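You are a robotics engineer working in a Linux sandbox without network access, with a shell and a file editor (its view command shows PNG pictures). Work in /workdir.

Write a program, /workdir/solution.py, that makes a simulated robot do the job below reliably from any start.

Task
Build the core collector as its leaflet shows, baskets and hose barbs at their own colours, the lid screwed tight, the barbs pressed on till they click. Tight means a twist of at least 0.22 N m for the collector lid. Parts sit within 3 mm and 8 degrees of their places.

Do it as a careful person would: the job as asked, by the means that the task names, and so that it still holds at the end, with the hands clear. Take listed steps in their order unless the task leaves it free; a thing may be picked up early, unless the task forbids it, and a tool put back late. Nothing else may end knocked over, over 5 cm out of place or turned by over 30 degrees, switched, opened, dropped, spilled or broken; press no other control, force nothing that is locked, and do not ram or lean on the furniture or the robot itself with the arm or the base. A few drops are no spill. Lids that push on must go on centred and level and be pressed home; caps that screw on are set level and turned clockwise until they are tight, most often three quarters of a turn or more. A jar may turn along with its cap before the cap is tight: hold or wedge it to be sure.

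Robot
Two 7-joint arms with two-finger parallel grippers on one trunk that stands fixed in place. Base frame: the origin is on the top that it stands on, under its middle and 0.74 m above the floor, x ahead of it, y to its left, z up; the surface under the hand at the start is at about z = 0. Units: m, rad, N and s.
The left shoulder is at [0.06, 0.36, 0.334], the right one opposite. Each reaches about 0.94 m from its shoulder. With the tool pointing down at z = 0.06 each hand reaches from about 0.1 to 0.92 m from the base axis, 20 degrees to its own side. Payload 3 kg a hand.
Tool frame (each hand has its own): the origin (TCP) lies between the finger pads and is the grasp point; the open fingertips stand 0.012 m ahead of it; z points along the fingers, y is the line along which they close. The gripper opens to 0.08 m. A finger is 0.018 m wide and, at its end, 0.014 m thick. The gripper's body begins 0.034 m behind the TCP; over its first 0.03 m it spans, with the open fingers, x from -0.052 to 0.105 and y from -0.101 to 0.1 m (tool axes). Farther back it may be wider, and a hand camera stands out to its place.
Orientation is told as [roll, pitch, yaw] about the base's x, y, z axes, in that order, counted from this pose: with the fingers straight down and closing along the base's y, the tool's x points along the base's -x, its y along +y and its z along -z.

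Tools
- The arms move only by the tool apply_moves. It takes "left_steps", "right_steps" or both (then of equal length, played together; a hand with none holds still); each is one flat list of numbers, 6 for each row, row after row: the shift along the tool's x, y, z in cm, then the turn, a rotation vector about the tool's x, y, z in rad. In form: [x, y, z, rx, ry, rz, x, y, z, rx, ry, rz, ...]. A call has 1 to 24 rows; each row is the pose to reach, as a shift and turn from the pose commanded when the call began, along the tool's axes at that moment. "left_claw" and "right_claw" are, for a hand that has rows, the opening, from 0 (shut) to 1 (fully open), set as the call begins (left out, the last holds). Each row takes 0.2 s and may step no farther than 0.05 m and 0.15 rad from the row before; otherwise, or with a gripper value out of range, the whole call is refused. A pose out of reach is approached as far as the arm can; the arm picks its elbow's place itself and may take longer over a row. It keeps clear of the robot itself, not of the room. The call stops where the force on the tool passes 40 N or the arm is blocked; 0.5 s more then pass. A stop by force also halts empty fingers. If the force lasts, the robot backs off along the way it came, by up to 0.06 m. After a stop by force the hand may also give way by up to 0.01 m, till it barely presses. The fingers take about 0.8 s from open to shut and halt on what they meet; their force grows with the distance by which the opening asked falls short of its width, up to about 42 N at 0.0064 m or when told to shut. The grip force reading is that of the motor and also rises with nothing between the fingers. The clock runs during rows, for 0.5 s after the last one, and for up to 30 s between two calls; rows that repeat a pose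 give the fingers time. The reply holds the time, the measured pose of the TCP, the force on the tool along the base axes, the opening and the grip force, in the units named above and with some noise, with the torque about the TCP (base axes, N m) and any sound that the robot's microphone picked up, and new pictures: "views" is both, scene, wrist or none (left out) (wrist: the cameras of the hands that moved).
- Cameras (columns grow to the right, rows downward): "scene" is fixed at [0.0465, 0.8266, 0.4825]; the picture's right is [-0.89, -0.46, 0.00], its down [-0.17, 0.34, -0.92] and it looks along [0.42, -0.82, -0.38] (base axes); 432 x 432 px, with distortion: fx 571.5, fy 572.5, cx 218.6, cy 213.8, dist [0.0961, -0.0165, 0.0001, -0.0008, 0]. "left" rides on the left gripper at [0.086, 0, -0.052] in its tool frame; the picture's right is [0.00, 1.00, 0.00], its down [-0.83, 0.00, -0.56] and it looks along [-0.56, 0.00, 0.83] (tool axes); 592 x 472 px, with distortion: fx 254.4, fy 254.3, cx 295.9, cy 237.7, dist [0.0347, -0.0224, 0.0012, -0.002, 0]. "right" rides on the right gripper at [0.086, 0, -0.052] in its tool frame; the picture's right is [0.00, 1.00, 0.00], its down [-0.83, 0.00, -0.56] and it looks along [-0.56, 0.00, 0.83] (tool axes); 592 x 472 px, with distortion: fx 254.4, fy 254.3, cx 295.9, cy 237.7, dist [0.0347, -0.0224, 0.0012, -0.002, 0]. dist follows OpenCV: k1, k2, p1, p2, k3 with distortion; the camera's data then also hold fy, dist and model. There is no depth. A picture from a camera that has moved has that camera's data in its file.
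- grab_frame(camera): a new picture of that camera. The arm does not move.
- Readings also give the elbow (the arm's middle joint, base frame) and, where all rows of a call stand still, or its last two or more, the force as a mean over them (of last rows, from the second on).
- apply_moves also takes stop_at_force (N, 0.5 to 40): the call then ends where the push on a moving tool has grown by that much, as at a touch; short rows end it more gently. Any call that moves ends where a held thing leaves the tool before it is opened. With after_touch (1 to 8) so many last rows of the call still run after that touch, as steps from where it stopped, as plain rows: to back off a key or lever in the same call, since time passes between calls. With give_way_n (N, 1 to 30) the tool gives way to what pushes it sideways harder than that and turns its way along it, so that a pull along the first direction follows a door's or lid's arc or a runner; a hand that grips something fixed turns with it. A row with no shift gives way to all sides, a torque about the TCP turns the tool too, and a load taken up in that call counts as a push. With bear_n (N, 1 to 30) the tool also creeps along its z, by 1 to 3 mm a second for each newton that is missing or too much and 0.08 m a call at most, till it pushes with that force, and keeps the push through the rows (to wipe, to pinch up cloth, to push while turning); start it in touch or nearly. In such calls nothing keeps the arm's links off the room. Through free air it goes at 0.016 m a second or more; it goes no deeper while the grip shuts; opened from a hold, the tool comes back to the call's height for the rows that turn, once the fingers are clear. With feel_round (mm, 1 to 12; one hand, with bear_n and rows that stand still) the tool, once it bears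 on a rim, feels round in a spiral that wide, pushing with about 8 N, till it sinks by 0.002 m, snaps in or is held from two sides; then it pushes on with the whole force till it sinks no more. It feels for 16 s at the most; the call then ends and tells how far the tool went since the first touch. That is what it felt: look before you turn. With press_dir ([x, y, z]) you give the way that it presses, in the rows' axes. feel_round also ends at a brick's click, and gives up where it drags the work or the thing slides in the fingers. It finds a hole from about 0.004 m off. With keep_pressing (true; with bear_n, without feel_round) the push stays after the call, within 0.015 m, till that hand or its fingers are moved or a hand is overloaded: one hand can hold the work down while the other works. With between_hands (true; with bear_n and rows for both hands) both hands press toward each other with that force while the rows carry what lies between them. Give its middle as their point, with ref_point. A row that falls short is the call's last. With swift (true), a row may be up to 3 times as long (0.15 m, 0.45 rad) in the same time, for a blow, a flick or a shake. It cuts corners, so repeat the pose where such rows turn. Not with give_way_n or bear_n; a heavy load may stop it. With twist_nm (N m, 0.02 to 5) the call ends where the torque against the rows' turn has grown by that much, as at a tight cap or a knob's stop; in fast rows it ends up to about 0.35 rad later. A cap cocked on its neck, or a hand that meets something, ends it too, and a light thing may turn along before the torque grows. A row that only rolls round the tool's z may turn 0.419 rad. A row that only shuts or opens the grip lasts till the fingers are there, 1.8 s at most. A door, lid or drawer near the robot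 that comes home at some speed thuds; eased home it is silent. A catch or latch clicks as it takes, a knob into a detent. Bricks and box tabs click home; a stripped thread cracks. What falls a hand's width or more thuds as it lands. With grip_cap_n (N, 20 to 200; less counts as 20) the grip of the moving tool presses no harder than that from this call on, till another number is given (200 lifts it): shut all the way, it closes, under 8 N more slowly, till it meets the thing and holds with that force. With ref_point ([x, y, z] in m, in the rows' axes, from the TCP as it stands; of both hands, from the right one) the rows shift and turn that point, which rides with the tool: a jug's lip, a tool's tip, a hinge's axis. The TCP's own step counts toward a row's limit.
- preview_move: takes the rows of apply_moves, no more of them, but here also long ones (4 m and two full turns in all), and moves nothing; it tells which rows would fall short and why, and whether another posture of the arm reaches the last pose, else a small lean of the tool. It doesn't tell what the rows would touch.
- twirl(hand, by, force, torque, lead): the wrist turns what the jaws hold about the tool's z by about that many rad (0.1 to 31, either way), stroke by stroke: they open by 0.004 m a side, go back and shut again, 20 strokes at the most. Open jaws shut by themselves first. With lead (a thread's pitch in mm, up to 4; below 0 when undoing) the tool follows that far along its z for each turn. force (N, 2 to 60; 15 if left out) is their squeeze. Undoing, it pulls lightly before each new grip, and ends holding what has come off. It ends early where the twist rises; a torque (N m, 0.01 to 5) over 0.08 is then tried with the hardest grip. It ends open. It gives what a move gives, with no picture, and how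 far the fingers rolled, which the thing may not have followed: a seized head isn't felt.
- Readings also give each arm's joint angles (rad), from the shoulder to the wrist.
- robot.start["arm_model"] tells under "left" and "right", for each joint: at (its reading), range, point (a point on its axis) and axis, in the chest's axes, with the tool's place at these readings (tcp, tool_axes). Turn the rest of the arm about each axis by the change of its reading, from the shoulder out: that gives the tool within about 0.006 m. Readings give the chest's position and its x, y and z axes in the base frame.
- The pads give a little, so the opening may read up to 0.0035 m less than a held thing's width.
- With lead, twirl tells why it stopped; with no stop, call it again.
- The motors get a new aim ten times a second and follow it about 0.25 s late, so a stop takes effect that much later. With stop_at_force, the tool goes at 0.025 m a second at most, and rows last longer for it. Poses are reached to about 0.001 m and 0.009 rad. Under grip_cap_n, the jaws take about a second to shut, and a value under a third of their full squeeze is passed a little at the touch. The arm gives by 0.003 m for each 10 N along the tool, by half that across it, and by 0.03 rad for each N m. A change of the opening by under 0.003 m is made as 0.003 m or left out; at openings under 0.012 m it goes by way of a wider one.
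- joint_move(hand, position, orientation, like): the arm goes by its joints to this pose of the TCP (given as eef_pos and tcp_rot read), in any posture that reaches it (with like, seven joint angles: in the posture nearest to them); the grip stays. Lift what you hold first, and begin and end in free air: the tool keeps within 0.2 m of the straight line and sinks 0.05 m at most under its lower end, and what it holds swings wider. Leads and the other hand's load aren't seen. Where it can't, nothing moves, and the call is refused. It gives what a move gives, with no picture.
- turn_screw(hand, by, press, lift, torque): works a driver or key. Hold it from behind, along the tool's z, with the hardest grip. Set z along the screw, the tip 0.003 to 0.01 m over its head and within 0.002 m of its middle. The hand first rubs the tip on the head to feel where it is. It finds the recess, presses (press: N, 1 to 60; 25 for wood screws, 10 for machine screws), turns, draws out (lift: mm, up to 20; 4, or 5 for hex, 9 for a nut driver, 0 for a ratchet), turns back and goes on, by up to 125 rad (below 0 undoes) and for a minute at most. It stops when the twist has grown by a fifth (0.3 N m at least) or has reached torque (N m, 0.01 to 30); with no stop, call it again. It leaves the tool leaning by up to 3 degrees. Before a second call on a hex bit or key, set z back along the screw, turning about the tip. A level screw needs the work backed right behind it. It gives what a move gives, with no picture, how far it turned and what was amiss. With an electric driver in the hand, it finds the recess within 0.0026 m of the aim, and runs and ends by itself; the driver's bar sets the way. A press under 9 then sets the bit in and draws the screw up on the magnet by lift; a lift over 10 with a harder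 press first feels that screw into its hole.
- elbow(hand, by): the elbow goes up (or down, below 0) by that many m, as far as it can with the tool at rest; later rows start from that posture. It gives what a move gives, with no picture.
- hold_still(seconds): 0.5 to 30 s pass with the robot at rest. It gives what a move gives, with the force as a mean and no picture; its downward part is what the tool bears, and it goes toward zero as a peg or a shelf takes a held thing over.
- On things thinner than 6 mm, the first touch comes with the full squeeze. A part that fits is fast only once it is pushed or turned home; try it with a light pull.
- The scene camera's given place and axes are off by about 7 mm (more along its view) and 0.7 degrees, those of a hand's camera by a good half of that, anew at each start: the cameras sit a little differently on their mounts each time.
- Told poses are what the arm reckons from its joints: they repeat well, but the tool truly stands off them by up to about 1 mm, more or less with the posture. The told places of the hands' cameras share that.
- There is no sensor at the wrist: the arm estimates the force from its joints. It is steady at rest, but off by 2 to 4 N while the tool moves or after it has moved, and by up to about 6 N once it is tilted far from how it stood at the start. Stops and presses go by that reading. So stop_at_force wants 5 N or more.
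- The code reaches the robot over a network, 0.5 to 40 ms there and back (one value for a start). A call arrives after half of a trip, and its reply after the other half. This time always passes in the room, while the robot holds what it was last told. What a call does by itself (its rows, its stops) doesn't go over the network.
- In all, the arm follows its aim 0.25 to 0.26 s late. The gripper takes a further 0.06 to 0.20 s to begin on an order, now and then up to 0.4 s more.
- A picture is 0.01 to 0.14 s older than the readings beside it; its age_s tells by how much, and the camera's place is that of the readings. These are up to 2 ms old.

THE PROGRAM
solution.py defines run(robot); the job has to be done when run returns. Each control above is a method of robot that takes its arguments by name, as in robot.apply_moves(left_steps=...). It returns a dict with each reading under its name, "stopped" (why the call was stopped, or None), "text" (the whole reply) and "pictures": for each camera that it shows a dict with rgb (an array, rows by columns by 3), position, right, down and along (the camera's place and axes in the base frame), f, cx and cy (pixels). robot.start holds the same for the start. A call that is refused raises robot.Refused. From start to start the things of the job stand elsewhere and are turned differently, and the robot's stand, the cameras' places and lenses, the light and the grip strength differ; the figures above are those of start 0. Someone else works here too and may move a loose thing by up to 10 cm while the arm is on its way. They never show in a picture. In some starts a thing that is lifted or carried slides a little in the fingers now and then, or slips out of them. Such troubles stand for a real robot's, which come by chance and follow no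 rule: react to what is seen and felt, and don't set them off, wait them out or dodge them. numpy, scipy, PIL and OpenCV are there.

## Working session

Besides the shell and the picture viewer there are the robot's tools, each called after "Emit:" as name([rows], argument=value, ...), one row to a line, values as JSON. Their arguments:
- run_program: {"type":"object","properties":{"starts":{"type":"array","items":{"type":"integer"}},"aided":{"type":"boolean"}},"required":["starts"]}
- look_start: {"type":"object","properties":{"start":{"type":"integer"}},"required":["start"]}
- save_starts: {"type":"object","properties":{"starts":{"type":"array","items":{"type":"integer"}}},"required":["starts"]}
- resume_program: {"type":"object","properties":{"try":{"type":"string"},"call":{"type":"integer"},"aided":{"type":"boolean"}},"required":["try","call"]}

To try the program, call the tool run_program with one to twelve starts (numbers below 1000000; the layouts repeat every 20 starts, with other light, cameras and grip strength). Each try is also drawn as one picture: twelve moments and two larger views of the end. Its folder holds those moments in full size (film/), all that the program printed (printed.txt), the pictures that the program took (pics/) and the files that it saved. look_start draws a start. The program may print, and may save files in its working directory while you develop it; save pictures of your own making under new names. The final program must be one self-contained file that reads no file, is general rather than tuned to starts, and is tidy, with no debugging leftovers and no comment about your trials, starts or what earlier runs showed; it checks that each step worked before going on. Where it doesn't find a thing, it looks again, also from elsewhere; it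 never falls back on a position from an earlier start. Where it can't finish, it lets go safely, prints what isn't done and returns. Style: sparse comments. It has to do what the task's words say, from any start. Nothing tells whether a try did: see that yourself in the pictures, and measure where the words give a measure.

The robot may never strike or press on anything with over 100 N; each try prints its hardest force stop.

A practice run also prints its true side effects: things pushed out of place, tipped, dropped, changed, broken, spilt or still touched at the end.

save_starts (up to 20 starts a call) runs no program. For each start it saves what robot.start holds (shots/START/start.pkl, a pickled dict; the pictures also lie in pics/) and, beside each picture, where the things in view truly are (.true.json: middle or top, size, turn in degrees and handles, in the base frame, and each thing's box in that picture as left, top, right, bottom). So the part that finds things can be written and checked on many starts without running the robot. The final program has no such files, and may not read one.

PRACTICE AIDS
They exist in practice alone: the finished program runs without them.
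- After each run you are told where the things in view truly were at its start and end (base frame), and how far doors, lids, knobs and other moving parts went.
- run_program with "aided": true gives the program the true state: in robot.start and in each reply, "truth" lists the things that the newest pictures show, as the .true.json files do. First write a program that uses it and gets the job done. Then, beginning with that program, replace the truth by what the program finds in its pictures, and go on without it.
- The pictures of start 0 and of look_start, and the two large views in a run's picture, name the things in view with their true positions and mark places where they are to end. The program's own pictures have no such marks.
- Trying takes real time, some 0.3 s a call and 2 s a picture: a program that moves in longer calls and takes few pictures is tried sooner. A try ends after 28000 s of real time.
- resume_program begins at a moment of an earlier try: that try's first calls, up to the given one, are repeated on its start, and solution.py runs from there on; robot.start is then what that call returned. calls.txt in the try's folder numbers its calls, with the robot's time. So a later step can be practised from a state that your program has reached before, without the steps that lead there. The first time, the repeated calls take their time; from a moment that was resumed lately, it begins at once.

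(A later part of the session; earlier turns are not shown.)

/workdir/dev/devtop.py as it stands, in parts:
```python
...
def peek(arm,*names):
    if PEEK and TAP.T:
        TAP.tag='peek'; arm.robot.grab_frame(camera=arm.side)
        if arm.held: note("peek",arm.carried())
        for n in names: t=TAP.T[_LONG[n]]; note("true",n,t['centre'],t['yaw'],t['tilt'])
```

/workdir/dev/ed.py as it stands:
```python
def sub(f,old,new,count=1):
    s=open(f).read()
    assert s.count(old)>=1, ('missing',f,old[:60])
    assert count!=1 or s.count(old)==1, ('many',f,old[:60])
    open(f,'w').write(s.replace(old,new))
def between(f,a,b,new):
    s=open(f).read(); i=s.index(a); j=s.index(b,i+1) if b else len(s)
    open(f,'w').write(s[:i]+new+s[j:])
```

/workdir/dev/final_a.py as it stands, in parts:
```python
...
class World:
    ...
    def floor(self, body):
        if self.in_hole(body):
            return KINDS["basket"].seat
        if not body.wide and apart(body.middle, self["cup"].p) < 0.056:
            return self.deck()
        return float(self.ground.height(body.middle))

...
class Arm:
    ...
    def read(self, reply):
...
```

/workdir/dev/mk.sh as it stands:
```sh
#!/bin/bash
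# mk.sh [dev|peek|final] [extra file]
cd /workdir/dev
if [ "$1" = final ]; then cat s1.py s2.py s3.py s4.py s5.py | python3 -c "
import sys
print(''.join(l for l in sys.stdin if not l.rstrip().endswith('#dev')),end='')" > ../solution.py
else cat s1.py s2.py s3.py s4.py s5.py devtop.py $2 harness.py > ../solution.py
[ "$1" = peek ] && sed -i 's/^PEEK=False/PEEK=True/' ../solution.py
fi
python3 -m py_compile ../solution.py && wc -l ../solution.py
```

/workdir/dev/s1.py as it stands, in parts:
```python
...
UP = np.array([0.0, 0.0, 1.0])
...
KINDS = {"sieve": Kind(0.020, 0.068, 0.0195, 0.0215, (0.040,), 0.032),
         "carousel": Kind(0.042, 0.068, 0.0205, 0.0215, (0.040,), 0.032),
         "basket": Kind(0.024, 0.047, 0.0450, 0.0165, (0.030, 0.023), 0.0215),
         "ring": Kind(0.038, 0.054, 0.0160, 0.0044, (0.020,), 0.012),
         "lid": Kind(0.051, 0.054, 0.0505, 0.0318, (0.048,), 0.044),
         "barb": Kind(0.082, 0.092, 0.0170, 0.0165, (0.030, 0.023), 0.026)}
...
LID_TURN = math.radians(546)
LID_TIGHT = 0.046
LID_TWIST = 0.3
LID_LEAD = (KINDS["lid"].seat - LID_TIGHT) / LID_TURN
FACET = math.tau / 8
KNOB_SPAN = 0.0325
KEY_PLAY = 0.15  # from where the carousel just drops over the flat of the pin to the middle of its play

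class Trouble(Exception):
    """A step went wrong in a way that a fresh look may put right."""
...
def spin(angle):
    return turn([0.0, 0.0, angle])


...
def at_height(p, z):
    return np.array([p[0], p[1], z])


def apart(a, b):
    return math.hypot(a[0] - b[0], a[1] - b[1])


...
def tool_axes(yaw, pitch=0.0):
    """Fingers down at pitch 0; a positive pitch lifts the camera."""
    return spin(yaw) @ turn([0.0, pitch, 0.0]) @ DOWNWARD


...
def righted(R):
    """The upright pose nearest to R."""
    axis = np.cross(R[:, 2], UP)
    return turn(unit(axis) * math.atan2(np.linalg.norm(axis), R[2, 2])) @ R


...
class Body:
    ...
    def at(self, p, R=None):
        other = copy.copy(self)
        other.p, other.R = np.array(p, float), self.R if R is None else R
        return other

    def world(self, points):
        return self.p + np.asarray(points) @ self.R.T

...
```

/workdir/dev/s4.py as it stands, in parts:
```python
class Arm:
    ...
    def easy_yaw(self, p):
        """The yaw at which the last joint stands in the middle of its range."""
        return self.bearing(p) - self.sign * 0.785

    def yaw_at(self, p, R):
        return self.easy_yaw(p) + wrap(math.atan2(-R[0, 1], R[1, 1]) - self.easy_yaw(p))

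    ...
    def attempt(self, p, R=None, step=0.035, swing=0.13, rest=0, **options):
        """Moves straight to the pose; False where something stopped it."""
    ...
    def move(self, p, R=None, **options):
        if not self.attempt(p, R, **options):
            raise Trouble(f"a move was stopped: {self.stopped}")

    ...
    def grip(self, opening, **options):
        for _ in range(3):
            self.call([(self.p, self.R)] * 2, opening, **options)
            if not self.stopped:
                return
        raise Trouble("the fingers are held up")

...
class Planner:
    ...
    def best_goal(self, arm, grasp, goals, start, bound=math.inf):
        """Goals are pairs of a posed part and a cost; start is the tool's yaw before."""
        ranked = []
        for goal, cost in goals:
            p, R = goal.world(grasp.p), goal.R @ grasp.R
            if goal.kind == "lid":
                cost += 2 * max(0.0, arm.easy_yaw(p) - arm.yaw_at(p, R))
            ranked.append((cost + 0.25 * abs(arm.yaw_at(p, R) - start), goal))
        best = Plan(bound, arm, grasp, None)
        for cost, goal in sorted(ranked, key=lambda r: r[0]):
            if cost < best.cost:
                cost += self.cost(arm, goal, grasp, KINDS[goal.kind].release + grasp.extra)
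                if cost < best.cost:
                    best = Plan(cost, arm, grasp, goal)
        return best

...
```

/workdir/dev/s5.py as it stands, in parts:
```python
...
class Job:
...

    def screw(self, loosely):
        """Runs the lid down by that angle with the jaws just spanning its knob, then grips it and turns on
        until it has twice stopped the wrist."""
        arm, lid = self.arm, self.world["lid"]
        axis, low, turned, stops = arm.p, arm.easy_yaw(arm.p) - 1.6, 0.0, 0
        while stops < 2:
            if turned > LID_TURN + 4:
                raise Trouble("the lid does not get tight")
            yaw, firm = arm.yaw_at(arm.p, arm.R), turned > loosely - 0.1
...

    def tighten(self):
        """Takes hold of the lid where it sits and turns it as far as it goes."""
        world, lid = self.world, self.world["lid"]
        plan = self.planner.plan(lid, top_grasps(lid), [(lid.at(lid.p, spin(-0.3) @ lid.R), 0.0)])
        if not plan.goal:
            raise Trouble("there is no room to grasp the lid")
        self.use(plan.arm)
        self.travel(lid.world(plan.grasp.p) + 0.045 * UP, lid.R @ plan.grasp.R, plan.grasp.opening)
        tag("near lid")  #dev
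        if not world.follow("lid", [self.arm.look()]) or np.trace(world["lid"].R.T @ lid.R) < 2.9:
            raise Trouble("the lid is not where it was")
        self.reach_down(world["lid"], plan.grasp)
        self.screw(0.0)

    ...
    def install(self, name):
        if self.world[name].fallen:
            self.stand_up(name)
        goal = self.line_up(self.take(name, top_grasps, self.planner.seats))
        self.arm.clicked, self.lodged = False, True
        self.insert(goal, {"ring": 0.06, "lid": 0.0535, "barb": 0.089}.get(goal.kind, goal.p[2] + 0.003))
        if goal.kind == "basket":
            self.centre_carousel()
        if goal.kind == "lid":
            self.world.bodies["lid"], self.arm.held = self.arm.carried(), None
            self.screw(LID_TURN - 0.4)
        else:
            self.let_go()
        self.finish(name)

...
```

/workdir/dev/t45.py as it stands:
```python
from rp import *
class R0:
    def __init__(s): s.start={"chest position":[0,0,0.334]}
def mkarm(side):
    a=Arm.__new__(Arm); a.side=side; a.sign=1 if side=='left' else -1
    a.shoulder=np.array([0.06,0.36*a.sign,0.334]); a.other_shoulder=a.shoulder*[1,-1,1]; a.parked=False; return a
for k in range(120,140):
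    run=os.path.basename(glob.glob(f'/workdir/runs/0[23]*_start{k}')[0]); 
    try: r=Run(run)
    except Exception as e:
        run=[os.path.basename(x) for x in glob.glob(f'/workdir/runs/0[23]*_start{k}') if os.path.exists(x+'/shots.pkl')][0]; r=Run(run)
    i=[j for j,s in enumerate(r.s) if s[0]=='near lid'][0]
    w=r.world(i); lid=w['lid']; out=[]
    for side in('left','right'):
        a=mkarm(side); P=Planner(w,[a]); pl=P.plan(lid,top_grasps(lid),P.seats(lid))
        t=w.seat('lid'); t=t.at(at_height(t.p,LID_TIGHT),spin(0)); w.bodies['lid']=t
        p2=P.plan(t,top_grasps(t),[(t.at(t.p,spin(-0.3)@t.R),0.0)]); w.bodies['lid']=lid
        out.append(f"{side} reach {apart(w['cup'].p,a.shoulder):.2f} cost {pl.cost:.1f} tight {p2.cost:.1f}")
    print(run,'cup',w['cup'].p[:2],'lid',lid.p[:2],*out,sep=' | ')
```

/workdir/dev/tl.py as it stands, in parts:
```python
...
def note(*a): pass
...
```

```bash
cd /workdir/dev; grep -E "stopped in|# stroke" ../runs/038_start6105/log.txt | sed -E 's/.*stopped in (row [0-9]+) \((.).*hand\): (.{0,32}).*/   \1 \2 \3/' | paste -sd' ' | sed 's/# stroke/\n/g' | cut -c1-110 | head -48
python3 - <<'E'
from ed import *
between('s5.py','    def screw(self, loosely):','    def tighten(self):','''    def screw(self, due):
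        """Turns the lid briskly by the angle that is due, then slowly on until it has twice stopped the wrist.

        A stop before that angle is believed only when it has come four times.
        """
        arm, lid = self.arm, self.world["lid"]
        top, low, turned, stops, brisk = arm.p[2], arm.easy_yaw(arm.p) - 1.6, 0.0, 0, due
        while stops < (2 if turned > due else 4):
            if turned > LID_TURN + 4:
                raise Trouble("the lid does not get tight")
            yaw, slow = arm.yaw_at(arm.p, arm.R), turned > brisk - 0.1
            if yaw < low + 0.8:
                yaw += FACET * math.floor((low + 3.3 - yaw) / FACET)
            p = at_height(arm.p, max(top - LID_LEAD * turned, LID_TIGHT + KINDS["lid"].hold))
            arm.grip(KINDS["lid"].release)
            for _ in range(2):
                arm.move(p, tool_axes(yaw), swing=0.25)
            arm.grip(0.0, grip_cap_n=FIRM_GRIP if slow else LIGHT_GRIP)
            if abs(arm.width - KINDS["lid"].width) > 0.0035:
                raise Trouble("the fingers did not close on the knob")
            stroke = 0.7 if slow else min(yaw - low, brisk - turned)
            free = arm.attempt(arm.p - LID_LEAD * stroke * UP, spin(-stroke) @ arm.R,
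                               swing=0.03 if slow else 0.13, twist_nm=LID_TWIST)
            stroke = yaw - arm.yaw_at(arm.p, arm.R)
            turned += stroke
            stops = 0 if free or not slow else 1 if stroke > 0.2 else stops + 1
            if not free and stroke < 0.2:
                brisk = 0.0
            self.world.bodies["lid"] = lid.at(at_height(lid.p, LID_TIGHT), spin(-turned) @ righted(lid.R))
            note("stroke", round(math.degrees(turned)), free, stops, arm.force, arm.width); peek(arm, "lid", "cup")  #dev
        arm.grip(KINDS["lid"].release, grip_cap_n=200)
        arm.move(arm.p + 0.035 * UP, step=0.006)

''')
sub('s5.py','''        self.screw(0.0)''','''        self.screw(-0.1)''')
sub('s5.py','''        self.arm.clicked, self.lodged = False, True
''','''        self.arm.clicked, self.lodged = False, True
        if goal.kind == "lid":
            self.arm.grip(0.0, grip_cap_n=LIGHT_GRIP)
''')
sub('s1.py','''KNOB_SPAN = 0.0325
''','''LIGHT_GRIP, FIRM_GRIP = 20, 26  # a harder grip on a lid that sits on its thread makes the arm shudder
''')
sub('s4.py','''                cost += 2 * max(0.0, arm.easy_yaw(p) - arm.yaw_at(p, R))
''','''                # Screwing wants turn left in the wrist, and an arm that is not folded up.
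                cost += 2 * max(0.0, arm.easy_yaw(p) - arm.yaw_at(p, R)) + 50 * max(0.0, 0.42 - apart(p, arm.shoulder))
''')
E
sed -i "s/i=\[j for j,s in enumerate(r.s) if s\[0\]=='near lid'\]\[0\]/ii=[j for j,s in enumerate(r.s) if s[0]=='near lid']\n    if not ii: continue\n    i=ii[0]/" t45.py; python3 t45.py
```

```text
   row 5 l the force on the tool changed by    row 1 l the force on the tool changed by    
 148 True 0 [-5.5,1.8,0.7] 0.031    
 327 True 0 [-10.0,-4.5,3.8] 0.031    
 507 True 0 [-7.0,-0.8,4.4] 0.031    
 523 True 0 [0.8,0.9,0.8] 0.031    row 16 r the torque grew by the amount as    
 547 False 1 [0.1,1.5,1.6] 0.031    row 2 r the torque grew by the amount as    
 548 False 2 [0.4,1.3,0.7] 0.031    
 140 True 0 [-0.1,0.1,0.0] 0.033    row 13 r the held thing left the tool; th    
 231 False 0 [2.4,2.0,-1.4] 0.033    
 320 True 0 [6.6,-1.7,0.5] 0.033    
 470 True 0 [2.5,1.5,0.4] 0.033    row 22 r the torque grew by the amount as    
 505 False 1 [-1.0,-0.4,1.1] 0.033    row 2 r the torque grew by the amount as    
 505 False 2 [0.2,1.2,1.0] 0.033    
 140 True 0 [-0.6,-0.5,0.5] 0.031    
 320 True 0 [-1.1,-1.3,3.7] 0.031    
 470 True 0 [3.0,2.5,1.7] 0.031    row 16 r the torque grew by the amount as    
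 494 False 1 [-1.5,0.7,0.4] 0.031    row 2 r the torque grew by the amount as    
 495 False 2 [-1.0,1.3,1.2] 0.031    row 4 l the torque grew by the amount as    
 22 False 0 [-0.8,-3.5,1.1] 0.031    
 169 True 0 [-2.7,5.0,2.2] 0.031    row 3 l the torque grew by the amount as    
 185 False 0 [-3.7,3.5,12.7] 0.031    
 349 True 0 [2.9,-3.6,1.1] 0.031    row 11 l the torque grew by the amount as    
 423 False 0 [-3.2,1.0,8.0] 0.031    
 470 True 0 [0.6,0.0,0.2] 0.031    row 15 l the torque grew by the amount as    
 493 False 1 [0.2,0.8,1.4] 0.031    row 3 l the torque grew by the amount as    
 494 False 2 [-0.3,-0.9,1.2] 0.031    
 170 True 0 [-4.5,3.0,4.3] 0.034    row 8 l the force on the tool passed its    
 223 False 0 [1.3,-3.2,-3.5] 0.034    
 350 True 0 [0.5,0.2,1.1] 0.034    
 470 True 0 [1.3,-0.2,3.1] 0.034    
 510 True 0 [-1.0,4.8,3.2] 0.034    
 551 True 0 [0.7,-3.5,-1.1] 0.034    row 22 l the torque grew by the amount as    
 585 False 1 [-0.5,-0.8,0.6] 0.031    row 3 l the torque grew by the amount as    
 587 False 2 [0.3,-0.2,1.5] 0.031    
 140 True 0 [2.3,-0.3,2.0] 0.034    
 320 True 0 [-6.6,-3.2,4.0] 0.034    
 470 True 0 [1.8,0.8,-0.5] 0.034    
 510 True 0 [-0.9,0.2,1.1] 0.034    row 6 r the torque grew by the amount as    
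 517 False 1 [-1.1,0.7,1.1] 0.034    row 2 r the torque grew by the amount as    
 518 False 2 [-1.2,-0.4,0.5] 0.034
028_start120 | cup | [0.27 0.  ] | lid | [ 0.43 -0.24] | left reach 0.42 cost 8.4 tight 1.0 | right reach 0.42 cost 3.5 tight 1.4
028_start121 | cup | [0.27 0.  ] | lid | [ 0.42 -0.2 ] | left reach 0.42 cost 5.0 tight 1.0 | right reach 0.42 cost 3.7 tight 1.4
028_start122 | cup | [0.27 0.  ] | lid | [ 0.43 -0.17] | left reach 0.42 cost 1.2 tight 1.0 | right reach 0.42 cost 2.3 tight 1.4
028_start123 | cup | [0.27 0.  ] | lid | [ 0.42 -0.2 ] | left reach 0.42 cost 5.0 tight 1.0 | right reach 0.42 cost 3.7 tight 1.4
028_start124 | cup | [0.27 0.  ] | lid | [ 0.42 -0.2 ] | left reach 0.42 cost 5.0 tight 1.0 | right reach 0.42 cost 3.7 tight 1.4
028_start125 | cup | [0.27 0.05] | lid | [ 0.42 -0.17] | left reach 0.37 cost 2.9 tight 3.2 | right reach 0.46 cost 0.7 tight 1.3
028_start126 | cup | [0.27 0.05] | lid | [ 0.42 -0.15] | left reach 0.37 cost 11.2 tight 3.2 | right reach 0.46 cost 4.3 tight 1.3
028_start128 | cup | [ 0.27 -0.1 ] | lid | [ 0.42 -0.3 ] | left reach 0.51 cost 4.4 tight 0.9 | right reach 0.33 cost 7.9 tight 7.8
028_start129 | cup | [0.27 0.05] | lid | [ 0.44 -0.14] | left reach 0.37 cost 3.5 tight 3.2 | right reach 0.46 cost 2.2 tight 1.3
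028_start130 | cup | [ 0.27 -0.05] | lid | [ 0.4  -0.27] | left reach 0.46 cost 7.8 tight 0.9 | right reach 0.37 cost 6.8 tight 3.4
028_start131 | cup | [0.27 0.05] | lid | [ 0.42 -0.15] | left reach 0.37 cost 11.2 tight 3.2 | right reach 0.46 cost 4.3 tight 1.3
030_start132 | cup | [0.27 0.  ] | lid | [ 0.43 -0.23] | left reach 0.42 cost 1.2 tight 1.0 | right reach 0.42 cost 2.4 tight 1.4
030_start133 | cup | [ 0.27 -0.1 ] | lid | [ 0.42 -0.3 ] | left reach 0.51 cost 4.4 tight 0.9 | right reach 0.33 cost 7.9 tight 7.8
030_start134 | cup | [0.27 0.  ] | lid | [ 0.42 -0.2 ] | left reach 0.42 cost 5.0 tight 1.0 | right reach 0.42 cost 3.7 tight 1.4
030_start135 | cup | [0.27 0.  ] | lid | [ 0.42 -0.24] | left reach 0.42 cost 4.1 tight 1.0 | right reach 0.42 cost 2.8 tight 1.4Traceback (most recent call last):
  File "/workdir/dev/t45.py", line 9, in <module>
    try: r=Run(run)
           ~~~^^^^^
  File "/workdir/dev/rp.py", line 9, in __init__
    T=truth(s[12][4]); r.ground=Ground([r.V(0),r.V(1)],[b for b in truth(s[1][4]).values()])
                                        ~~~^^^
  File "/workdir/dev/rp.py", line 10, in V
    def V(r,i): return view(r.s[i],r.M[r.s[i][1]],r.G[r.s[i][1]])
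                                   ~~~^^^^^^^^^^^
KeyError: 'right'

During handling of the above exception, another exception occurred:

Traceback (most recent call last):
  File "/workdir/dev/t45.py", line 11, in <module>
    run=[os.path.basename(x) for x in glob.glob(f'/workdir/runs/0[23]*_start{k}') if os.path.exists(x+'/shots.pkl')][0]; r=Run(run)
                                                                                                                           ~~~^^^^^
  File "/workdir/dev/rp.py", line 9, in __init__
    T=truth(s[12][4]); r.ground=Ground([r.V(0),r.V(1)],[b for b in truth(s[1][4]).values()])
                                        ~~~^^^
  File "/workdir/dev/rp.py", line 10, in V
    def V(r,i): return view(r.s[i],r.M[r.s[i][1]],r.G[r.s[i][1]])
                                   ~~~^^^^^^^^^^^
KeyError: 'right'
```

```bash
cd /workdir/dev; python3 - <<'E'
from ed import *
s=open('s5.py').read()
if 'self.screw(-0.1)' in s:
    sub('s5.py','self.screw(-0.1)','self.screw(0.0)')
    sub('s5.py','while stops < (2 if turned > due else 4):','while stops < (2 if turned >= due else 4):')
E
diff bak4/s5.py s5.py | grep -c '^[<>]'; grep -n "KNOB_SPAN\|LIGHT_GRIP\|FIRM_GRIP\|SLIDES" s?.py; ./mk.sh peek
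```

```text
51
s1.py:57:LIGHT_GRIP, FIRM_GRIP = 20, 26  # a harder grip on a lid that sits on its thread makes the arm shudder
s5.py:8:SLIDES = (0.0, 0.003, 0.006, 0.009)
s5.py:182:                    others, arm.R, arm.p, (6, 4, 3, 2, 2)) for slid in ((0.0,) if marked else SLIDES)]
s5.py:322:            arm.grip(0.0, grip_cap_n=FIRM_GRIP if slow else LIGHT_GRIP)
s5.py:405:            self.arm.grip(0.0, grip_cap_n=LIGHT_GRIP)
1620 ../solution.py
```

Emit:
run_program(starts=[6105,9168,310,330,325,307], aided=true)

```text
start 6105: the program ran to its end; ended at 870 s after 588 calls; force stops 0; side effects: none; picture: runs/039_start6105/film.png
truly, at the start (base frame, m): sieve disc middle [0.238, 0.277, 0.019], turned 31.0 degrees; basket carousel middle [0.392, 0.252, 0.02], turned -87.0 degrees; red core basket middle [0.39, 0.03, 0.031], turned -90.0 degrees; orange core basket middle [0.328, 0.161, 0.031], turned -102.0 degrees; yellow core basket middle [0.341, -0.069, 0.031], turned -178.0 degrees; green core basket middle [0.39, 0.11, 0.031], turned -90.0 degrees; blue core basket middle [0.303, -0.042, 0.031], turned -86.0 degrees; purple core basket middle [0.39, 0.07, 0.031], turned -90.0 degrees; seal ring middle [0.265, -0.155, 0.012], turned -90.0 degrees; collector lid middle [0.418, -0.175, 0.035], turned 100.0 degrees; vacuum hose barb middle [0.435, 0.109, 0.017], turned 163.0 degrees; probe hose barb middle [0.442, -0.007, 0.017], turned -34.0 degrees; core collector leaflet middle [0.62, 0.05, 0.133], turned -90.0 degrees; yellow sorting bin middle [0.6, 0.445, 0.028], turned -90.0 degrees; grey sorting bin middle [0.6, -0.345, 0.028], turned -90.0 degrees; core collector board middle [0.345, 0.05, 0.009], turned -90.0 degrees
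truly, at the end (base frame, m): sieve disc middle [0.271, 0.05, 0.031], turned 37.0 degrees; basket carousel middle [0.27, 0.05, 0.054], turned -91.0 degrees; red core basket middle [0.269, 0.014, 0.047], turned -90.0 degrees; orange core basket middle [0.301, 0.031, 0.047], turned -102.0 degrees; yellow core basket middle [0.302, 0.067, 0.047], turned -150.0 degrees; green core basket middle [0.271, 0.086, 0.047], turned -90.0 degrees; blue core basket middle [0.239, 0.069, 0.047], turned -86.0 degrees; purple core basket middle [0.239, 0.032, 0.047], turned -135.0 degrees; seal ring middle [0.27, 0.05, 0.042], turned -75.0 degrees; collector lid middle [0.27, 0.05, 0.073], turned -91.0 degrees; vacuum hose barb middle [0.269, 0.004, 0.099], turned 57.0 degrees; probe hose barb middle [0.271, 0.096, 0.099], turned 64.0 degrees; collector cup middle [0.27, 0.05, 0.038], turned -90.0 degrees; core collector board middle [0.345, 0.05, 0.009], turned -90.0 degrees; core collector leaflet middle [0.62, 0.05, 0.133], turned -90.0 degrees; blue sorting bin middle [0.6, 0.6, 0.028], turned -90.0 degrees
The collector is built.

start 9168: the program ran to its end; ended at 824 s after 578 calls; force stops 0; side effects: none; picture: runs/039_start9168/film.png
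truly, at the start (base frame, m): sieve disc middle [0.179, 0.163, 0.019], turned 92.0 degrees; basket carousel middle [0.402, 0.188, 0.02], turned -63.0 degrees; red core basket middle [0.39, -0.12, 0.031], turned -90.0 degrees; orange core basket middle [0.302, -0.003, 0.031], turned -163.0 degrees; yellow core basket middle [0.39, -0.2, 0.031], turned -90.0 degrees; green core basket middle [0.39, -0.04, 0.031], turned -90.0 degrees; blue core basket middle [0.39, -0.16, 0.031], turned -90.0 degrees; purple core basket middle [0.39, -0.08, 0.031], turned -90.0 degrees; seal ring middle [0.265, -0.305, 0.012], turned -90.0 degrees; collector lid middle [0.425, -0.305, 0.035], turned -90.0 degrees; vacuum hose barb middle [0.437, -0.043, 0.017], turned -172.0 degrees; probe hose barb middle [0.459, -0.122, 0.017], turned 136.0 degrees; core collector leaflet middle [0.622, -0.073, 0.133], turned -90.0 degrees; grey sorting bin middle [0.6, -0.495, 0.028], turned -90.0 degrees; yellow sorting bin middle [0.6, 0.295, 0.028], turned -90.0 degrees; teal sorting bin middle [0.6, -0.65, 0.028], turned -90.0 degrees
truly, at the end (base frame, m): sieve disc middle [0.269, -0.1, 0.031], turned 128.0 degrees; basket carousel middle [0.27, -0.1, 0.054], turned -91.0 degrees; orange core basket middle [0.301, -0.119, 0.047], turned -148.0 degrees; yellow core basket middle [0.301, -0.083, 0.047], turned -120.0 degrees; green core basket middle [0.271, -0.064, 0.047], turned -45.0 degrees; blue core basket middle [0.239, -0.082, 0.047], turned -90.0 degrees; purple core basket middle [0.238, -0.119, 0.047], turned -134.0 degrees; seal ring middle [0.27, -0.101, 0.042], turned -135.0 degrees; collector lid middle [0.27, -0.1, 0.073], turned -91.0 degrees; vacuum hose barb middle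 [0.269, -0.146, 0.099], turned 58.0 degrees; probe hose barb middle [0.27, -0.054, 0.099], turned -107.0 degrees; collector cup middle [0.27, -0.1, 0.038], turned -90.0 degrees; core collector board middle [0.345, -0.1, 0.009], turned -90.0 degrees; core collector leaflet middle [0.622, -0.073, 0.133], turned -90.0 degrees; teal sorting bin middle [0.6, -0.65, 0.028], turned -90.0 degrees
The collector is built.

start 310: the program ran to its end; ended at 750 s after 541 calls; force stops 0; side effects: none; picture: runs/039_start310/film.png
truly, at the start (base frame, m): sieve disc middle [0.253, 0.202, 0.019], turned -123.0 degrees; basket carousel middle [0.415, 0.165, 0.02], turned -55.0 degrees; red core basket middle [0.39, -0.07, 0.031], turned -90.0 degrees; orange core basket middle [0.39, 0.05, 0.031], turned -90.0 degrees; yellow core basket middle [0.39, -0.15, 0.031], turned -90.0 degrees; green core basket middle [0.39, 0.01, 0.031], turned -90.0 degrees; blue core basket middle [0.362, -0.112, 0.031], turned 68.0 degrees; purple core basket middle [0.39, -0.03, 0.031], turned -90.0 degrees; seal ring middle [0.229, -0.244, 0.012], turned 0.0 degrees; collector lid middle [0.397, -0.266, 0.035], turned -99.0 degrees; vacuum hose barb middle [0.423, -0.046, 0.017], turned -175.0 degrees; probe hose barb middle [0.45, -0.08, 0.025], turned -90.0 degrees; core collector leaflet middle [0.62, -0.05, 0.133], turned -90.0 degrees; yellow sorting bin middle [0.6, 0.345, 0.028], turned -90.0 degrees; grey sorting bin middle [0.6, -0.445, 0.028], turned -90.0 degrees; core collector board middle [0.345, -0.05, 0.009], turned -90.0 degrees
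truly, at the end (base frame, m): basket carousel middle [0.27, -0.05, 0.054], turned -89.0 degrees; red core basket middle [0.27, -0.086, 0.047], turned -90.0 degrees; orange core basket middle [0.301, -0.067, 0.047], turned -90.0 degrees; yellow core basket middle [0.301, -0.031, 0.047], turned -45.0 degrees; green core basket middle [0.269, -0.014, 0.047], turned -135.0 degrees; blue core basket middle [0.239, -0.032, 0.047], turned 68.0 degrees; purple core basket middle [0.239, -0.068, 0.047], turned -135.0 degrees; seal ring middle [0.27, -0.049, 0.042], turned 15.0 degrees; collector lid middle [0.27, -0.05, 0.073], turned -91.0 degrees; vacuum hose barb middle [0.269, -0.096, 0.099], turned 64.0 degrees; probe hose barb middle [0.271, -0.004, 0.099], turned -90.0 degrees; collector cup middle [0.27, -0.05, 0.038], turned -90.0 degrees; core collector board middle [0.345, -0.05, 0.009], turned -90.0 degrees; core collector leaflet middle [0.62, -0.05, 0.133], turned -90.0 degrees; teal sorting bin middle [0.6, -0.6, 0.028], turned -90.0 degrees
The collector is built.

start 330: the program ran to its end; ended at 789 s after 573 calls; force stops 0; side effects: none; picture: runs/039_start330/film.png
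truly, at the start (base frame, m): basket carousel middle [0.415, 0.165, 0.02], turned -55.0 degrees; red core basket middle [0.39, -0.07, 0.031], turned -90.0 degrees; orange core basket middle [0.39, 0.05, 0.031], turned -90.0 degrees; yellow core basket middle [0.39, -0.15, 0.031], turned -90.0 degrees; green core basket middle [0.39, 0.01, 0.031], turned -90.0 degrees; blue core basket middle [0.362, -0.112, 0.031], turned 68.0 degrees; purple core basket middle [0.39, -0.03, 0.031], turned -90.0 degrees; seal ring middle [0.229, -0.244, 0.012], turned 0.0 degrees; collector lid middle [0.397, -0.266, 0.035], turned -99.0 degrees; vacuum hose barb middle [0.423, -0.046, 0.017], turned -175.0 degrees; probe hose barb middle [0.45, -0.08, 0.025], turned -90.0 degrees; yellow sorting bin middle [0.6, 0.345, 0.028], turned -90.0 degrees; core collector leaflet middle [0.62, -0.05, 0.133], turned -90.0 degrees; grey sorting bin middle [0.6, -0.445, 0.028], turned -90.0 degrees; blue sorting bin middle [0.6, 0.5, 0.028], turned -90.0 degrees; core collector board middle [0.345, -0.05, 0.009], turned -90.0 degrees
truly, at the end (base frame, m): basket carousel middle [0.27, -0.05, 0.054], turned -90.0 degrees; red core basket middle [0.27, -0.086, 0.047], turned -90.0 degrees; orange core basket middle [0.301, -0.067, 0.047], turned -90.0 degrees; yellow core basket middle [0.301, -0.031, 0.047], turned -45.0 degrees; green core basket middle [0.27, -0.014, 0.047], turned -90.0 degrees; blue core basket middle [0.239, -0.031, 0.047], turned 68.0 degrees; purple core basket middle [0.238, -0.068, 0.047], turned -135.0 degrees; seal ring middle [0.271, -0.05, 0.042], turned 15.0 degrees; collector lid middle [0.27, -0.05, 0.073], turned -91.0 degrees; vacuum hose barb middle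 [0.269, -0.096, 0.099], turned 83.0 degrees; probe hose barb middle [0.271, -0.004, 0.099], turned -88.0 degrees; collector cup middle [0.27, -0.05, 0.038], turned -90.0 degrees; core collector board middle [0.345, -0.05, 0.009], turned -90.0 degrees; core collector leaflet middle [0.62, -0.05, 0.133], turned -90.0 degrees; teal sorting bin middle [0.6, -0.6, 0.028], turned -90.0 degrees
lid: the part has slipped out.
The collector is built.

start 325: the program ran to its end; ended at 862 s after 592 calls; force stops 0; side effects: none; picture: runs/039_start325/film.png
truly, at the start (base frame, m): sieve disc middle [0.238, 0.277, 0.019], turned 31.0 degrees; basket carousel middle [0.392, 0.252, 0.02], turned -87.0 degrees; red core basket middle [0.39, 0.03, 0.031], turned -90.0 degrees; orange core basket middle [0.328, 0.161, 0.031], turned -102.0 degrees; yellow core basket middle [0.341, -0.069, 0.031], turned -178.0 degrees; green core basket middle [0.39, 0.11, 0.031], turned -90.0 degrees; blue core basket middle [0.303, -0.042, 0.031], turned -86.0 degrees; purple core basket middle [0.39, 0.07, 0.031], turned -90.0 degrees; seal ring middle [0.265, -0.155, 0.012], turned -90.0 degrees; collector lid middle [0.418, -0.175, 0.035], turned 100.0 degrees; vacuum hose barb middle [0.435, 0.109, 0.017], turned 163.0 degrees; probe hose barb middle [0.442, -0.007, 0.017], turned -34.0 degrees; core collector leaflet middle [0.62, 0.05, 0.133], turned -90.0 degrees; yellow sorting bin middle [0.6, 0.445, 0.028], turned -90.0 degrees; blue sorting bin middle [0.6, 0.6, 0.028], turned -90.0 degrees; core collector board middle [0.345, 0.05, 0.009], turned -90.0 degrees
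truly, at the end (base frame, m): sieve disc middle [0.27, 0.05, 0.031], turned 38.0 degrees; basket carousel middle [0.27, 0.051, 0.054], turned -88.0 degrees; red core basket middle [0.271, 0.015, 0.047], turned -90.0 degrees; orange core basket middle [0.302, 0.033, 0.047], turned -102.0 degrees; yellow core basket middle [0.301, 0.069, 0.047], turned -147.0 degrees; green core basket middle [0.269, 0.087, 0.047], turned -90.0 degrees; blue core basket middle [0.239, 0.068, 0.047], turned -86.0 degrees; purple core basket middle [0.239, 0.032, 0.047], turned -135.0 degrees; seal ring middle [0.27, 0.05, 0.042], turned -74.0 degrees; collector lid middle [0.27, 0.05, 0.073], turned -91.0 degrees; vacuum hose barb middle [0.269, 0.004, 0.099], turned 24.0 degrees; probe hose barb middle [0.271, 0.096, 0.099], turned 69.0 degrees; collector cup middle [0.27, 0.05, 0.038], turned -90.0 degrees; core collector board middle [0.345, 0.05, 0.009], turned -90.0 degrees; core collector leaflet middle [0.62, 0.05, 0.133], turned -90.0 degrees; blue sorting bin middle [0.6, 0.6, 0.028], turned -90.0 degrees
The collector is built.

start 307: the program ran to its end; ended at 916 s after 633 calls; force stops 0; side effects: none; picture: runs/039_start307/film.png
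truly, at the start (base frame, m): basket carousel middle [0.364, 0.286, 0.02], turned 26.0 degrees; red core basket middle [0.34, -0.02, 0.031], turned -90.0 degrees; orange core basket middle [0.356, 0.17, 0.031], turned -157.0 degrees; yellow core basket middle [0.272, -0.113, 0.031], turned 127.0 degrees; green core basket middle [0.34, 0.06, 0.031], turned -90.0 degrees; blue core basket middle [0.34, -0.06, 0.031], turned -90.0 degrees; purple core basket middle [0.34, 0.02, 0.031], turned -90.0 degrees; seal ring middle [0.215, -0.205, 0.012], turned -90.0 degrees; collector lid middle [0.375, -0.205, 0.035], turned -90.0 degrees; vacuum hose barb middle [0.4, 0.03, 0.025], turned -90.0 degrees; probe hose barb middle [0.372, -0.046, 0.017], turned -163.0 degrees; core collector leaflet middle [0.57, 0.0, 0.133], turned -90.0 degrees; yellow sorting bin middle [0.55, 0.395, 0.028], turned -90.0 degrees; grey sorting bin middle [0.55, -0.395, 0.028], turned -90.0 degrees; blue sorting bin middle [0.55, 0.55, 0.028], turned -90.0 degrees
truly, at the end (base frame, m): sieve disc middle [0.22, 0.0, 0.031], turned 9.0 degrees; basket carousel middle [0.22, 0.001, 0.054], turned -91.0 degrees; red core basket middle [0.219, -0.036, 0.047], turned -90.0 degrees; orange core basket middle [0.251, -0.018, 0.047], turned -118.0 degrees; yellow core basket middle [0.251, 0.018, 0.047], turned 127.0 degrees; green core basket middle [0.22, 0.037, 0.047], turned -45.0 degrees; blue core basket middle [0.189, 0.019, 0.047], turned -105.0 degrees; purple core basket middle [0.188, -0.016, 0.047], turned -45.0 degrees; seal ring middle [0.22, 0.001, 0.042], turned -151.0 degrees; collector lid middle [0.22, 0.0, 0.073], turned -92.0 degrees; vacuum hose barb middle [0.219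, -0.046, 0.099], turned -91.0 degrees; probe hose barb middle [0.221, 0.046, 0.099], turned -29.0 degrees; collector cup middle [0.22, 0.0, 0.038], turned -90.0 degrees; core collector board middle [0.295, 0.0, 0.009], turned -90.0 degrees; core collector leaflet middle [0.57, 0.0, 0.133], turned -90.0 degrees; blue sorting bin middle [0.55, 0.55, 0.028], turned -90.0 degrees
carousel: the part has slipped out.
ring: the part has slipped out.
The collector is built.
```

```bash
cd /workdir; for r in runs/039_*; do echo "== $r snaps $(grep -c 'heard: snap' $r/log.txt)"; grep "# stroke" $r/log.txt | awk '{printf "%s/%s/%s ", $3,substr($4,1,1),$5}'; echo; grep "# plan lid" $r/log.txt | sed -E 's/.*\) (left|right) ([0-9.]+).*/\1 \2/' | paste -sd' '; done; grep -B7 "TROUBLE lid" runs/039_start330/log.txt | grep -v "joints allow" | sed -E 's/ q\[.*//; s/ M\[[^]]*\]//' | cut -c1-200; grep -B2 "TROUBLE lid" runs/039_start330/log.txt | cut -c1-300 | tail -2; cat runs/031_*/solution.py | tail -75 | head -0; ls runs | grep 031; grep -n -A22 "^def run(robot):" runs/031_*/solution.py | sed -n '/screw\|loosen\|twist/p' | head; cat runs/031_*/printed.txt | head -30
```

```text
== runs/039_start307 snaps 2
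141/T/0 321/T/0 330/F/0 370/T/0 410/T/0 451/T/0 490/T/0 528/F/1 547/F/1 547/F/2 0/F/1 1/F/2 
left 5.6
== runs/039_start310 snaps 2
183/T/0 364/T/0 523/T/0 546/F/1 546/F/2 1/F/1 2/F/2 
left 7.8
== runs/039_start325 snaps 2
102/T/0 282/T/0 462/T/0 524/T/0 546/F/1 546/F/2 1/F/1 1/F/2 
right 1.7
== runs/039_start330 snaps 2
29/F/0 93/T/0 165/F/0 273/T/0 454/T/0 523/T/0 548/F/1 548/F/2 1/F/1 1/F/2 
left 7.8 left 2.0
== runs/039_start6105 snaps 2
102/T/0 282/T/0 462/T/0 523/T/0 544/F/1 545/F/2 1/F/1 1/F/2 
right 1.7
== runs/039_start9168 snaps 2
140/T/0 321/T/0 500/T/0 524/T/0 544/F/1 545/F/2 2/F/1 2/F/2 
left 4.4
337 t457.0 apply_moves left rows3 {} p[0.3961, -0.2647, 0.1302] r[0.002, 0.002, -1.344] F[0.3, 0.9, -0.5] w0.0311 g40.8
338 t457.7 apply_moves left rows1 {} p[0.3966, -0.2654, 0.136] r[0.002, 0.0, -1.346] F[-0.1, 0.1, -3.2] w0.0311 g40.8
339 t460.3 apply_moves left rows23 {} p[0.3258, -0.1449, 0.1363] r[0.005, -0.002, -2.711] F[0.3, 0.8, -0.6] w0.0 g23.0
   # TROUBLE lid the part has slipped out
      > left joints allow a turn about the tool's z of: [2.618, -3.665] | stopped in row 11 (left hand): the held thing left the tool; the commanded pose is now the measured one
   # TROUBLE lid the part has slipped out
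031_start136
```

```bash
cd /workdir/dev; cat mk.sh; ./mk.sh final; wc -l ../solution.py; awk 'length>120' ../solution.py | wc -l; grep -n -i "dev\b\|debug\|pickle\|open(\|truth\|start0\|trial" ../solution.py | head -20; python3 -m py_compile ../solution.py && echo ok
```

```text
#!/bin/bash
# mk.sh [dev|peek|final] [extra file]
cd /workdir/dev
if [ "$1" = final ]; then cat s1.py s2.py s3.py s4.py s5.py | python3 -c "
import sys
print(''.join(l for l in sys.stdin if not l.rstrip().endswith('#dev')),end='')" > ../solution.py
else cat s1.py s2.py s3.py s4.py s5.py devtop.py $2 harness.py > ../solution.py
[ "$1" = peek ] && sed -i 's/^PEEK=False/PEEK=True/' ../solution.py
fi
python3 -m py_compile ../solution.py && wc -l ../solution.py
1523 ../solution.py
1523 ../solution.py
0
406:        trial = posed(x)
407:        gaps = [np.sum((m.view.project(trial.world(m.points)) - m.pixels) * m.normals, 1) for m in matches]
412:        trial = posed(x)
413:        matches = [m for view in views for m in match_edges(view, trial, others, reach)]
ok
```

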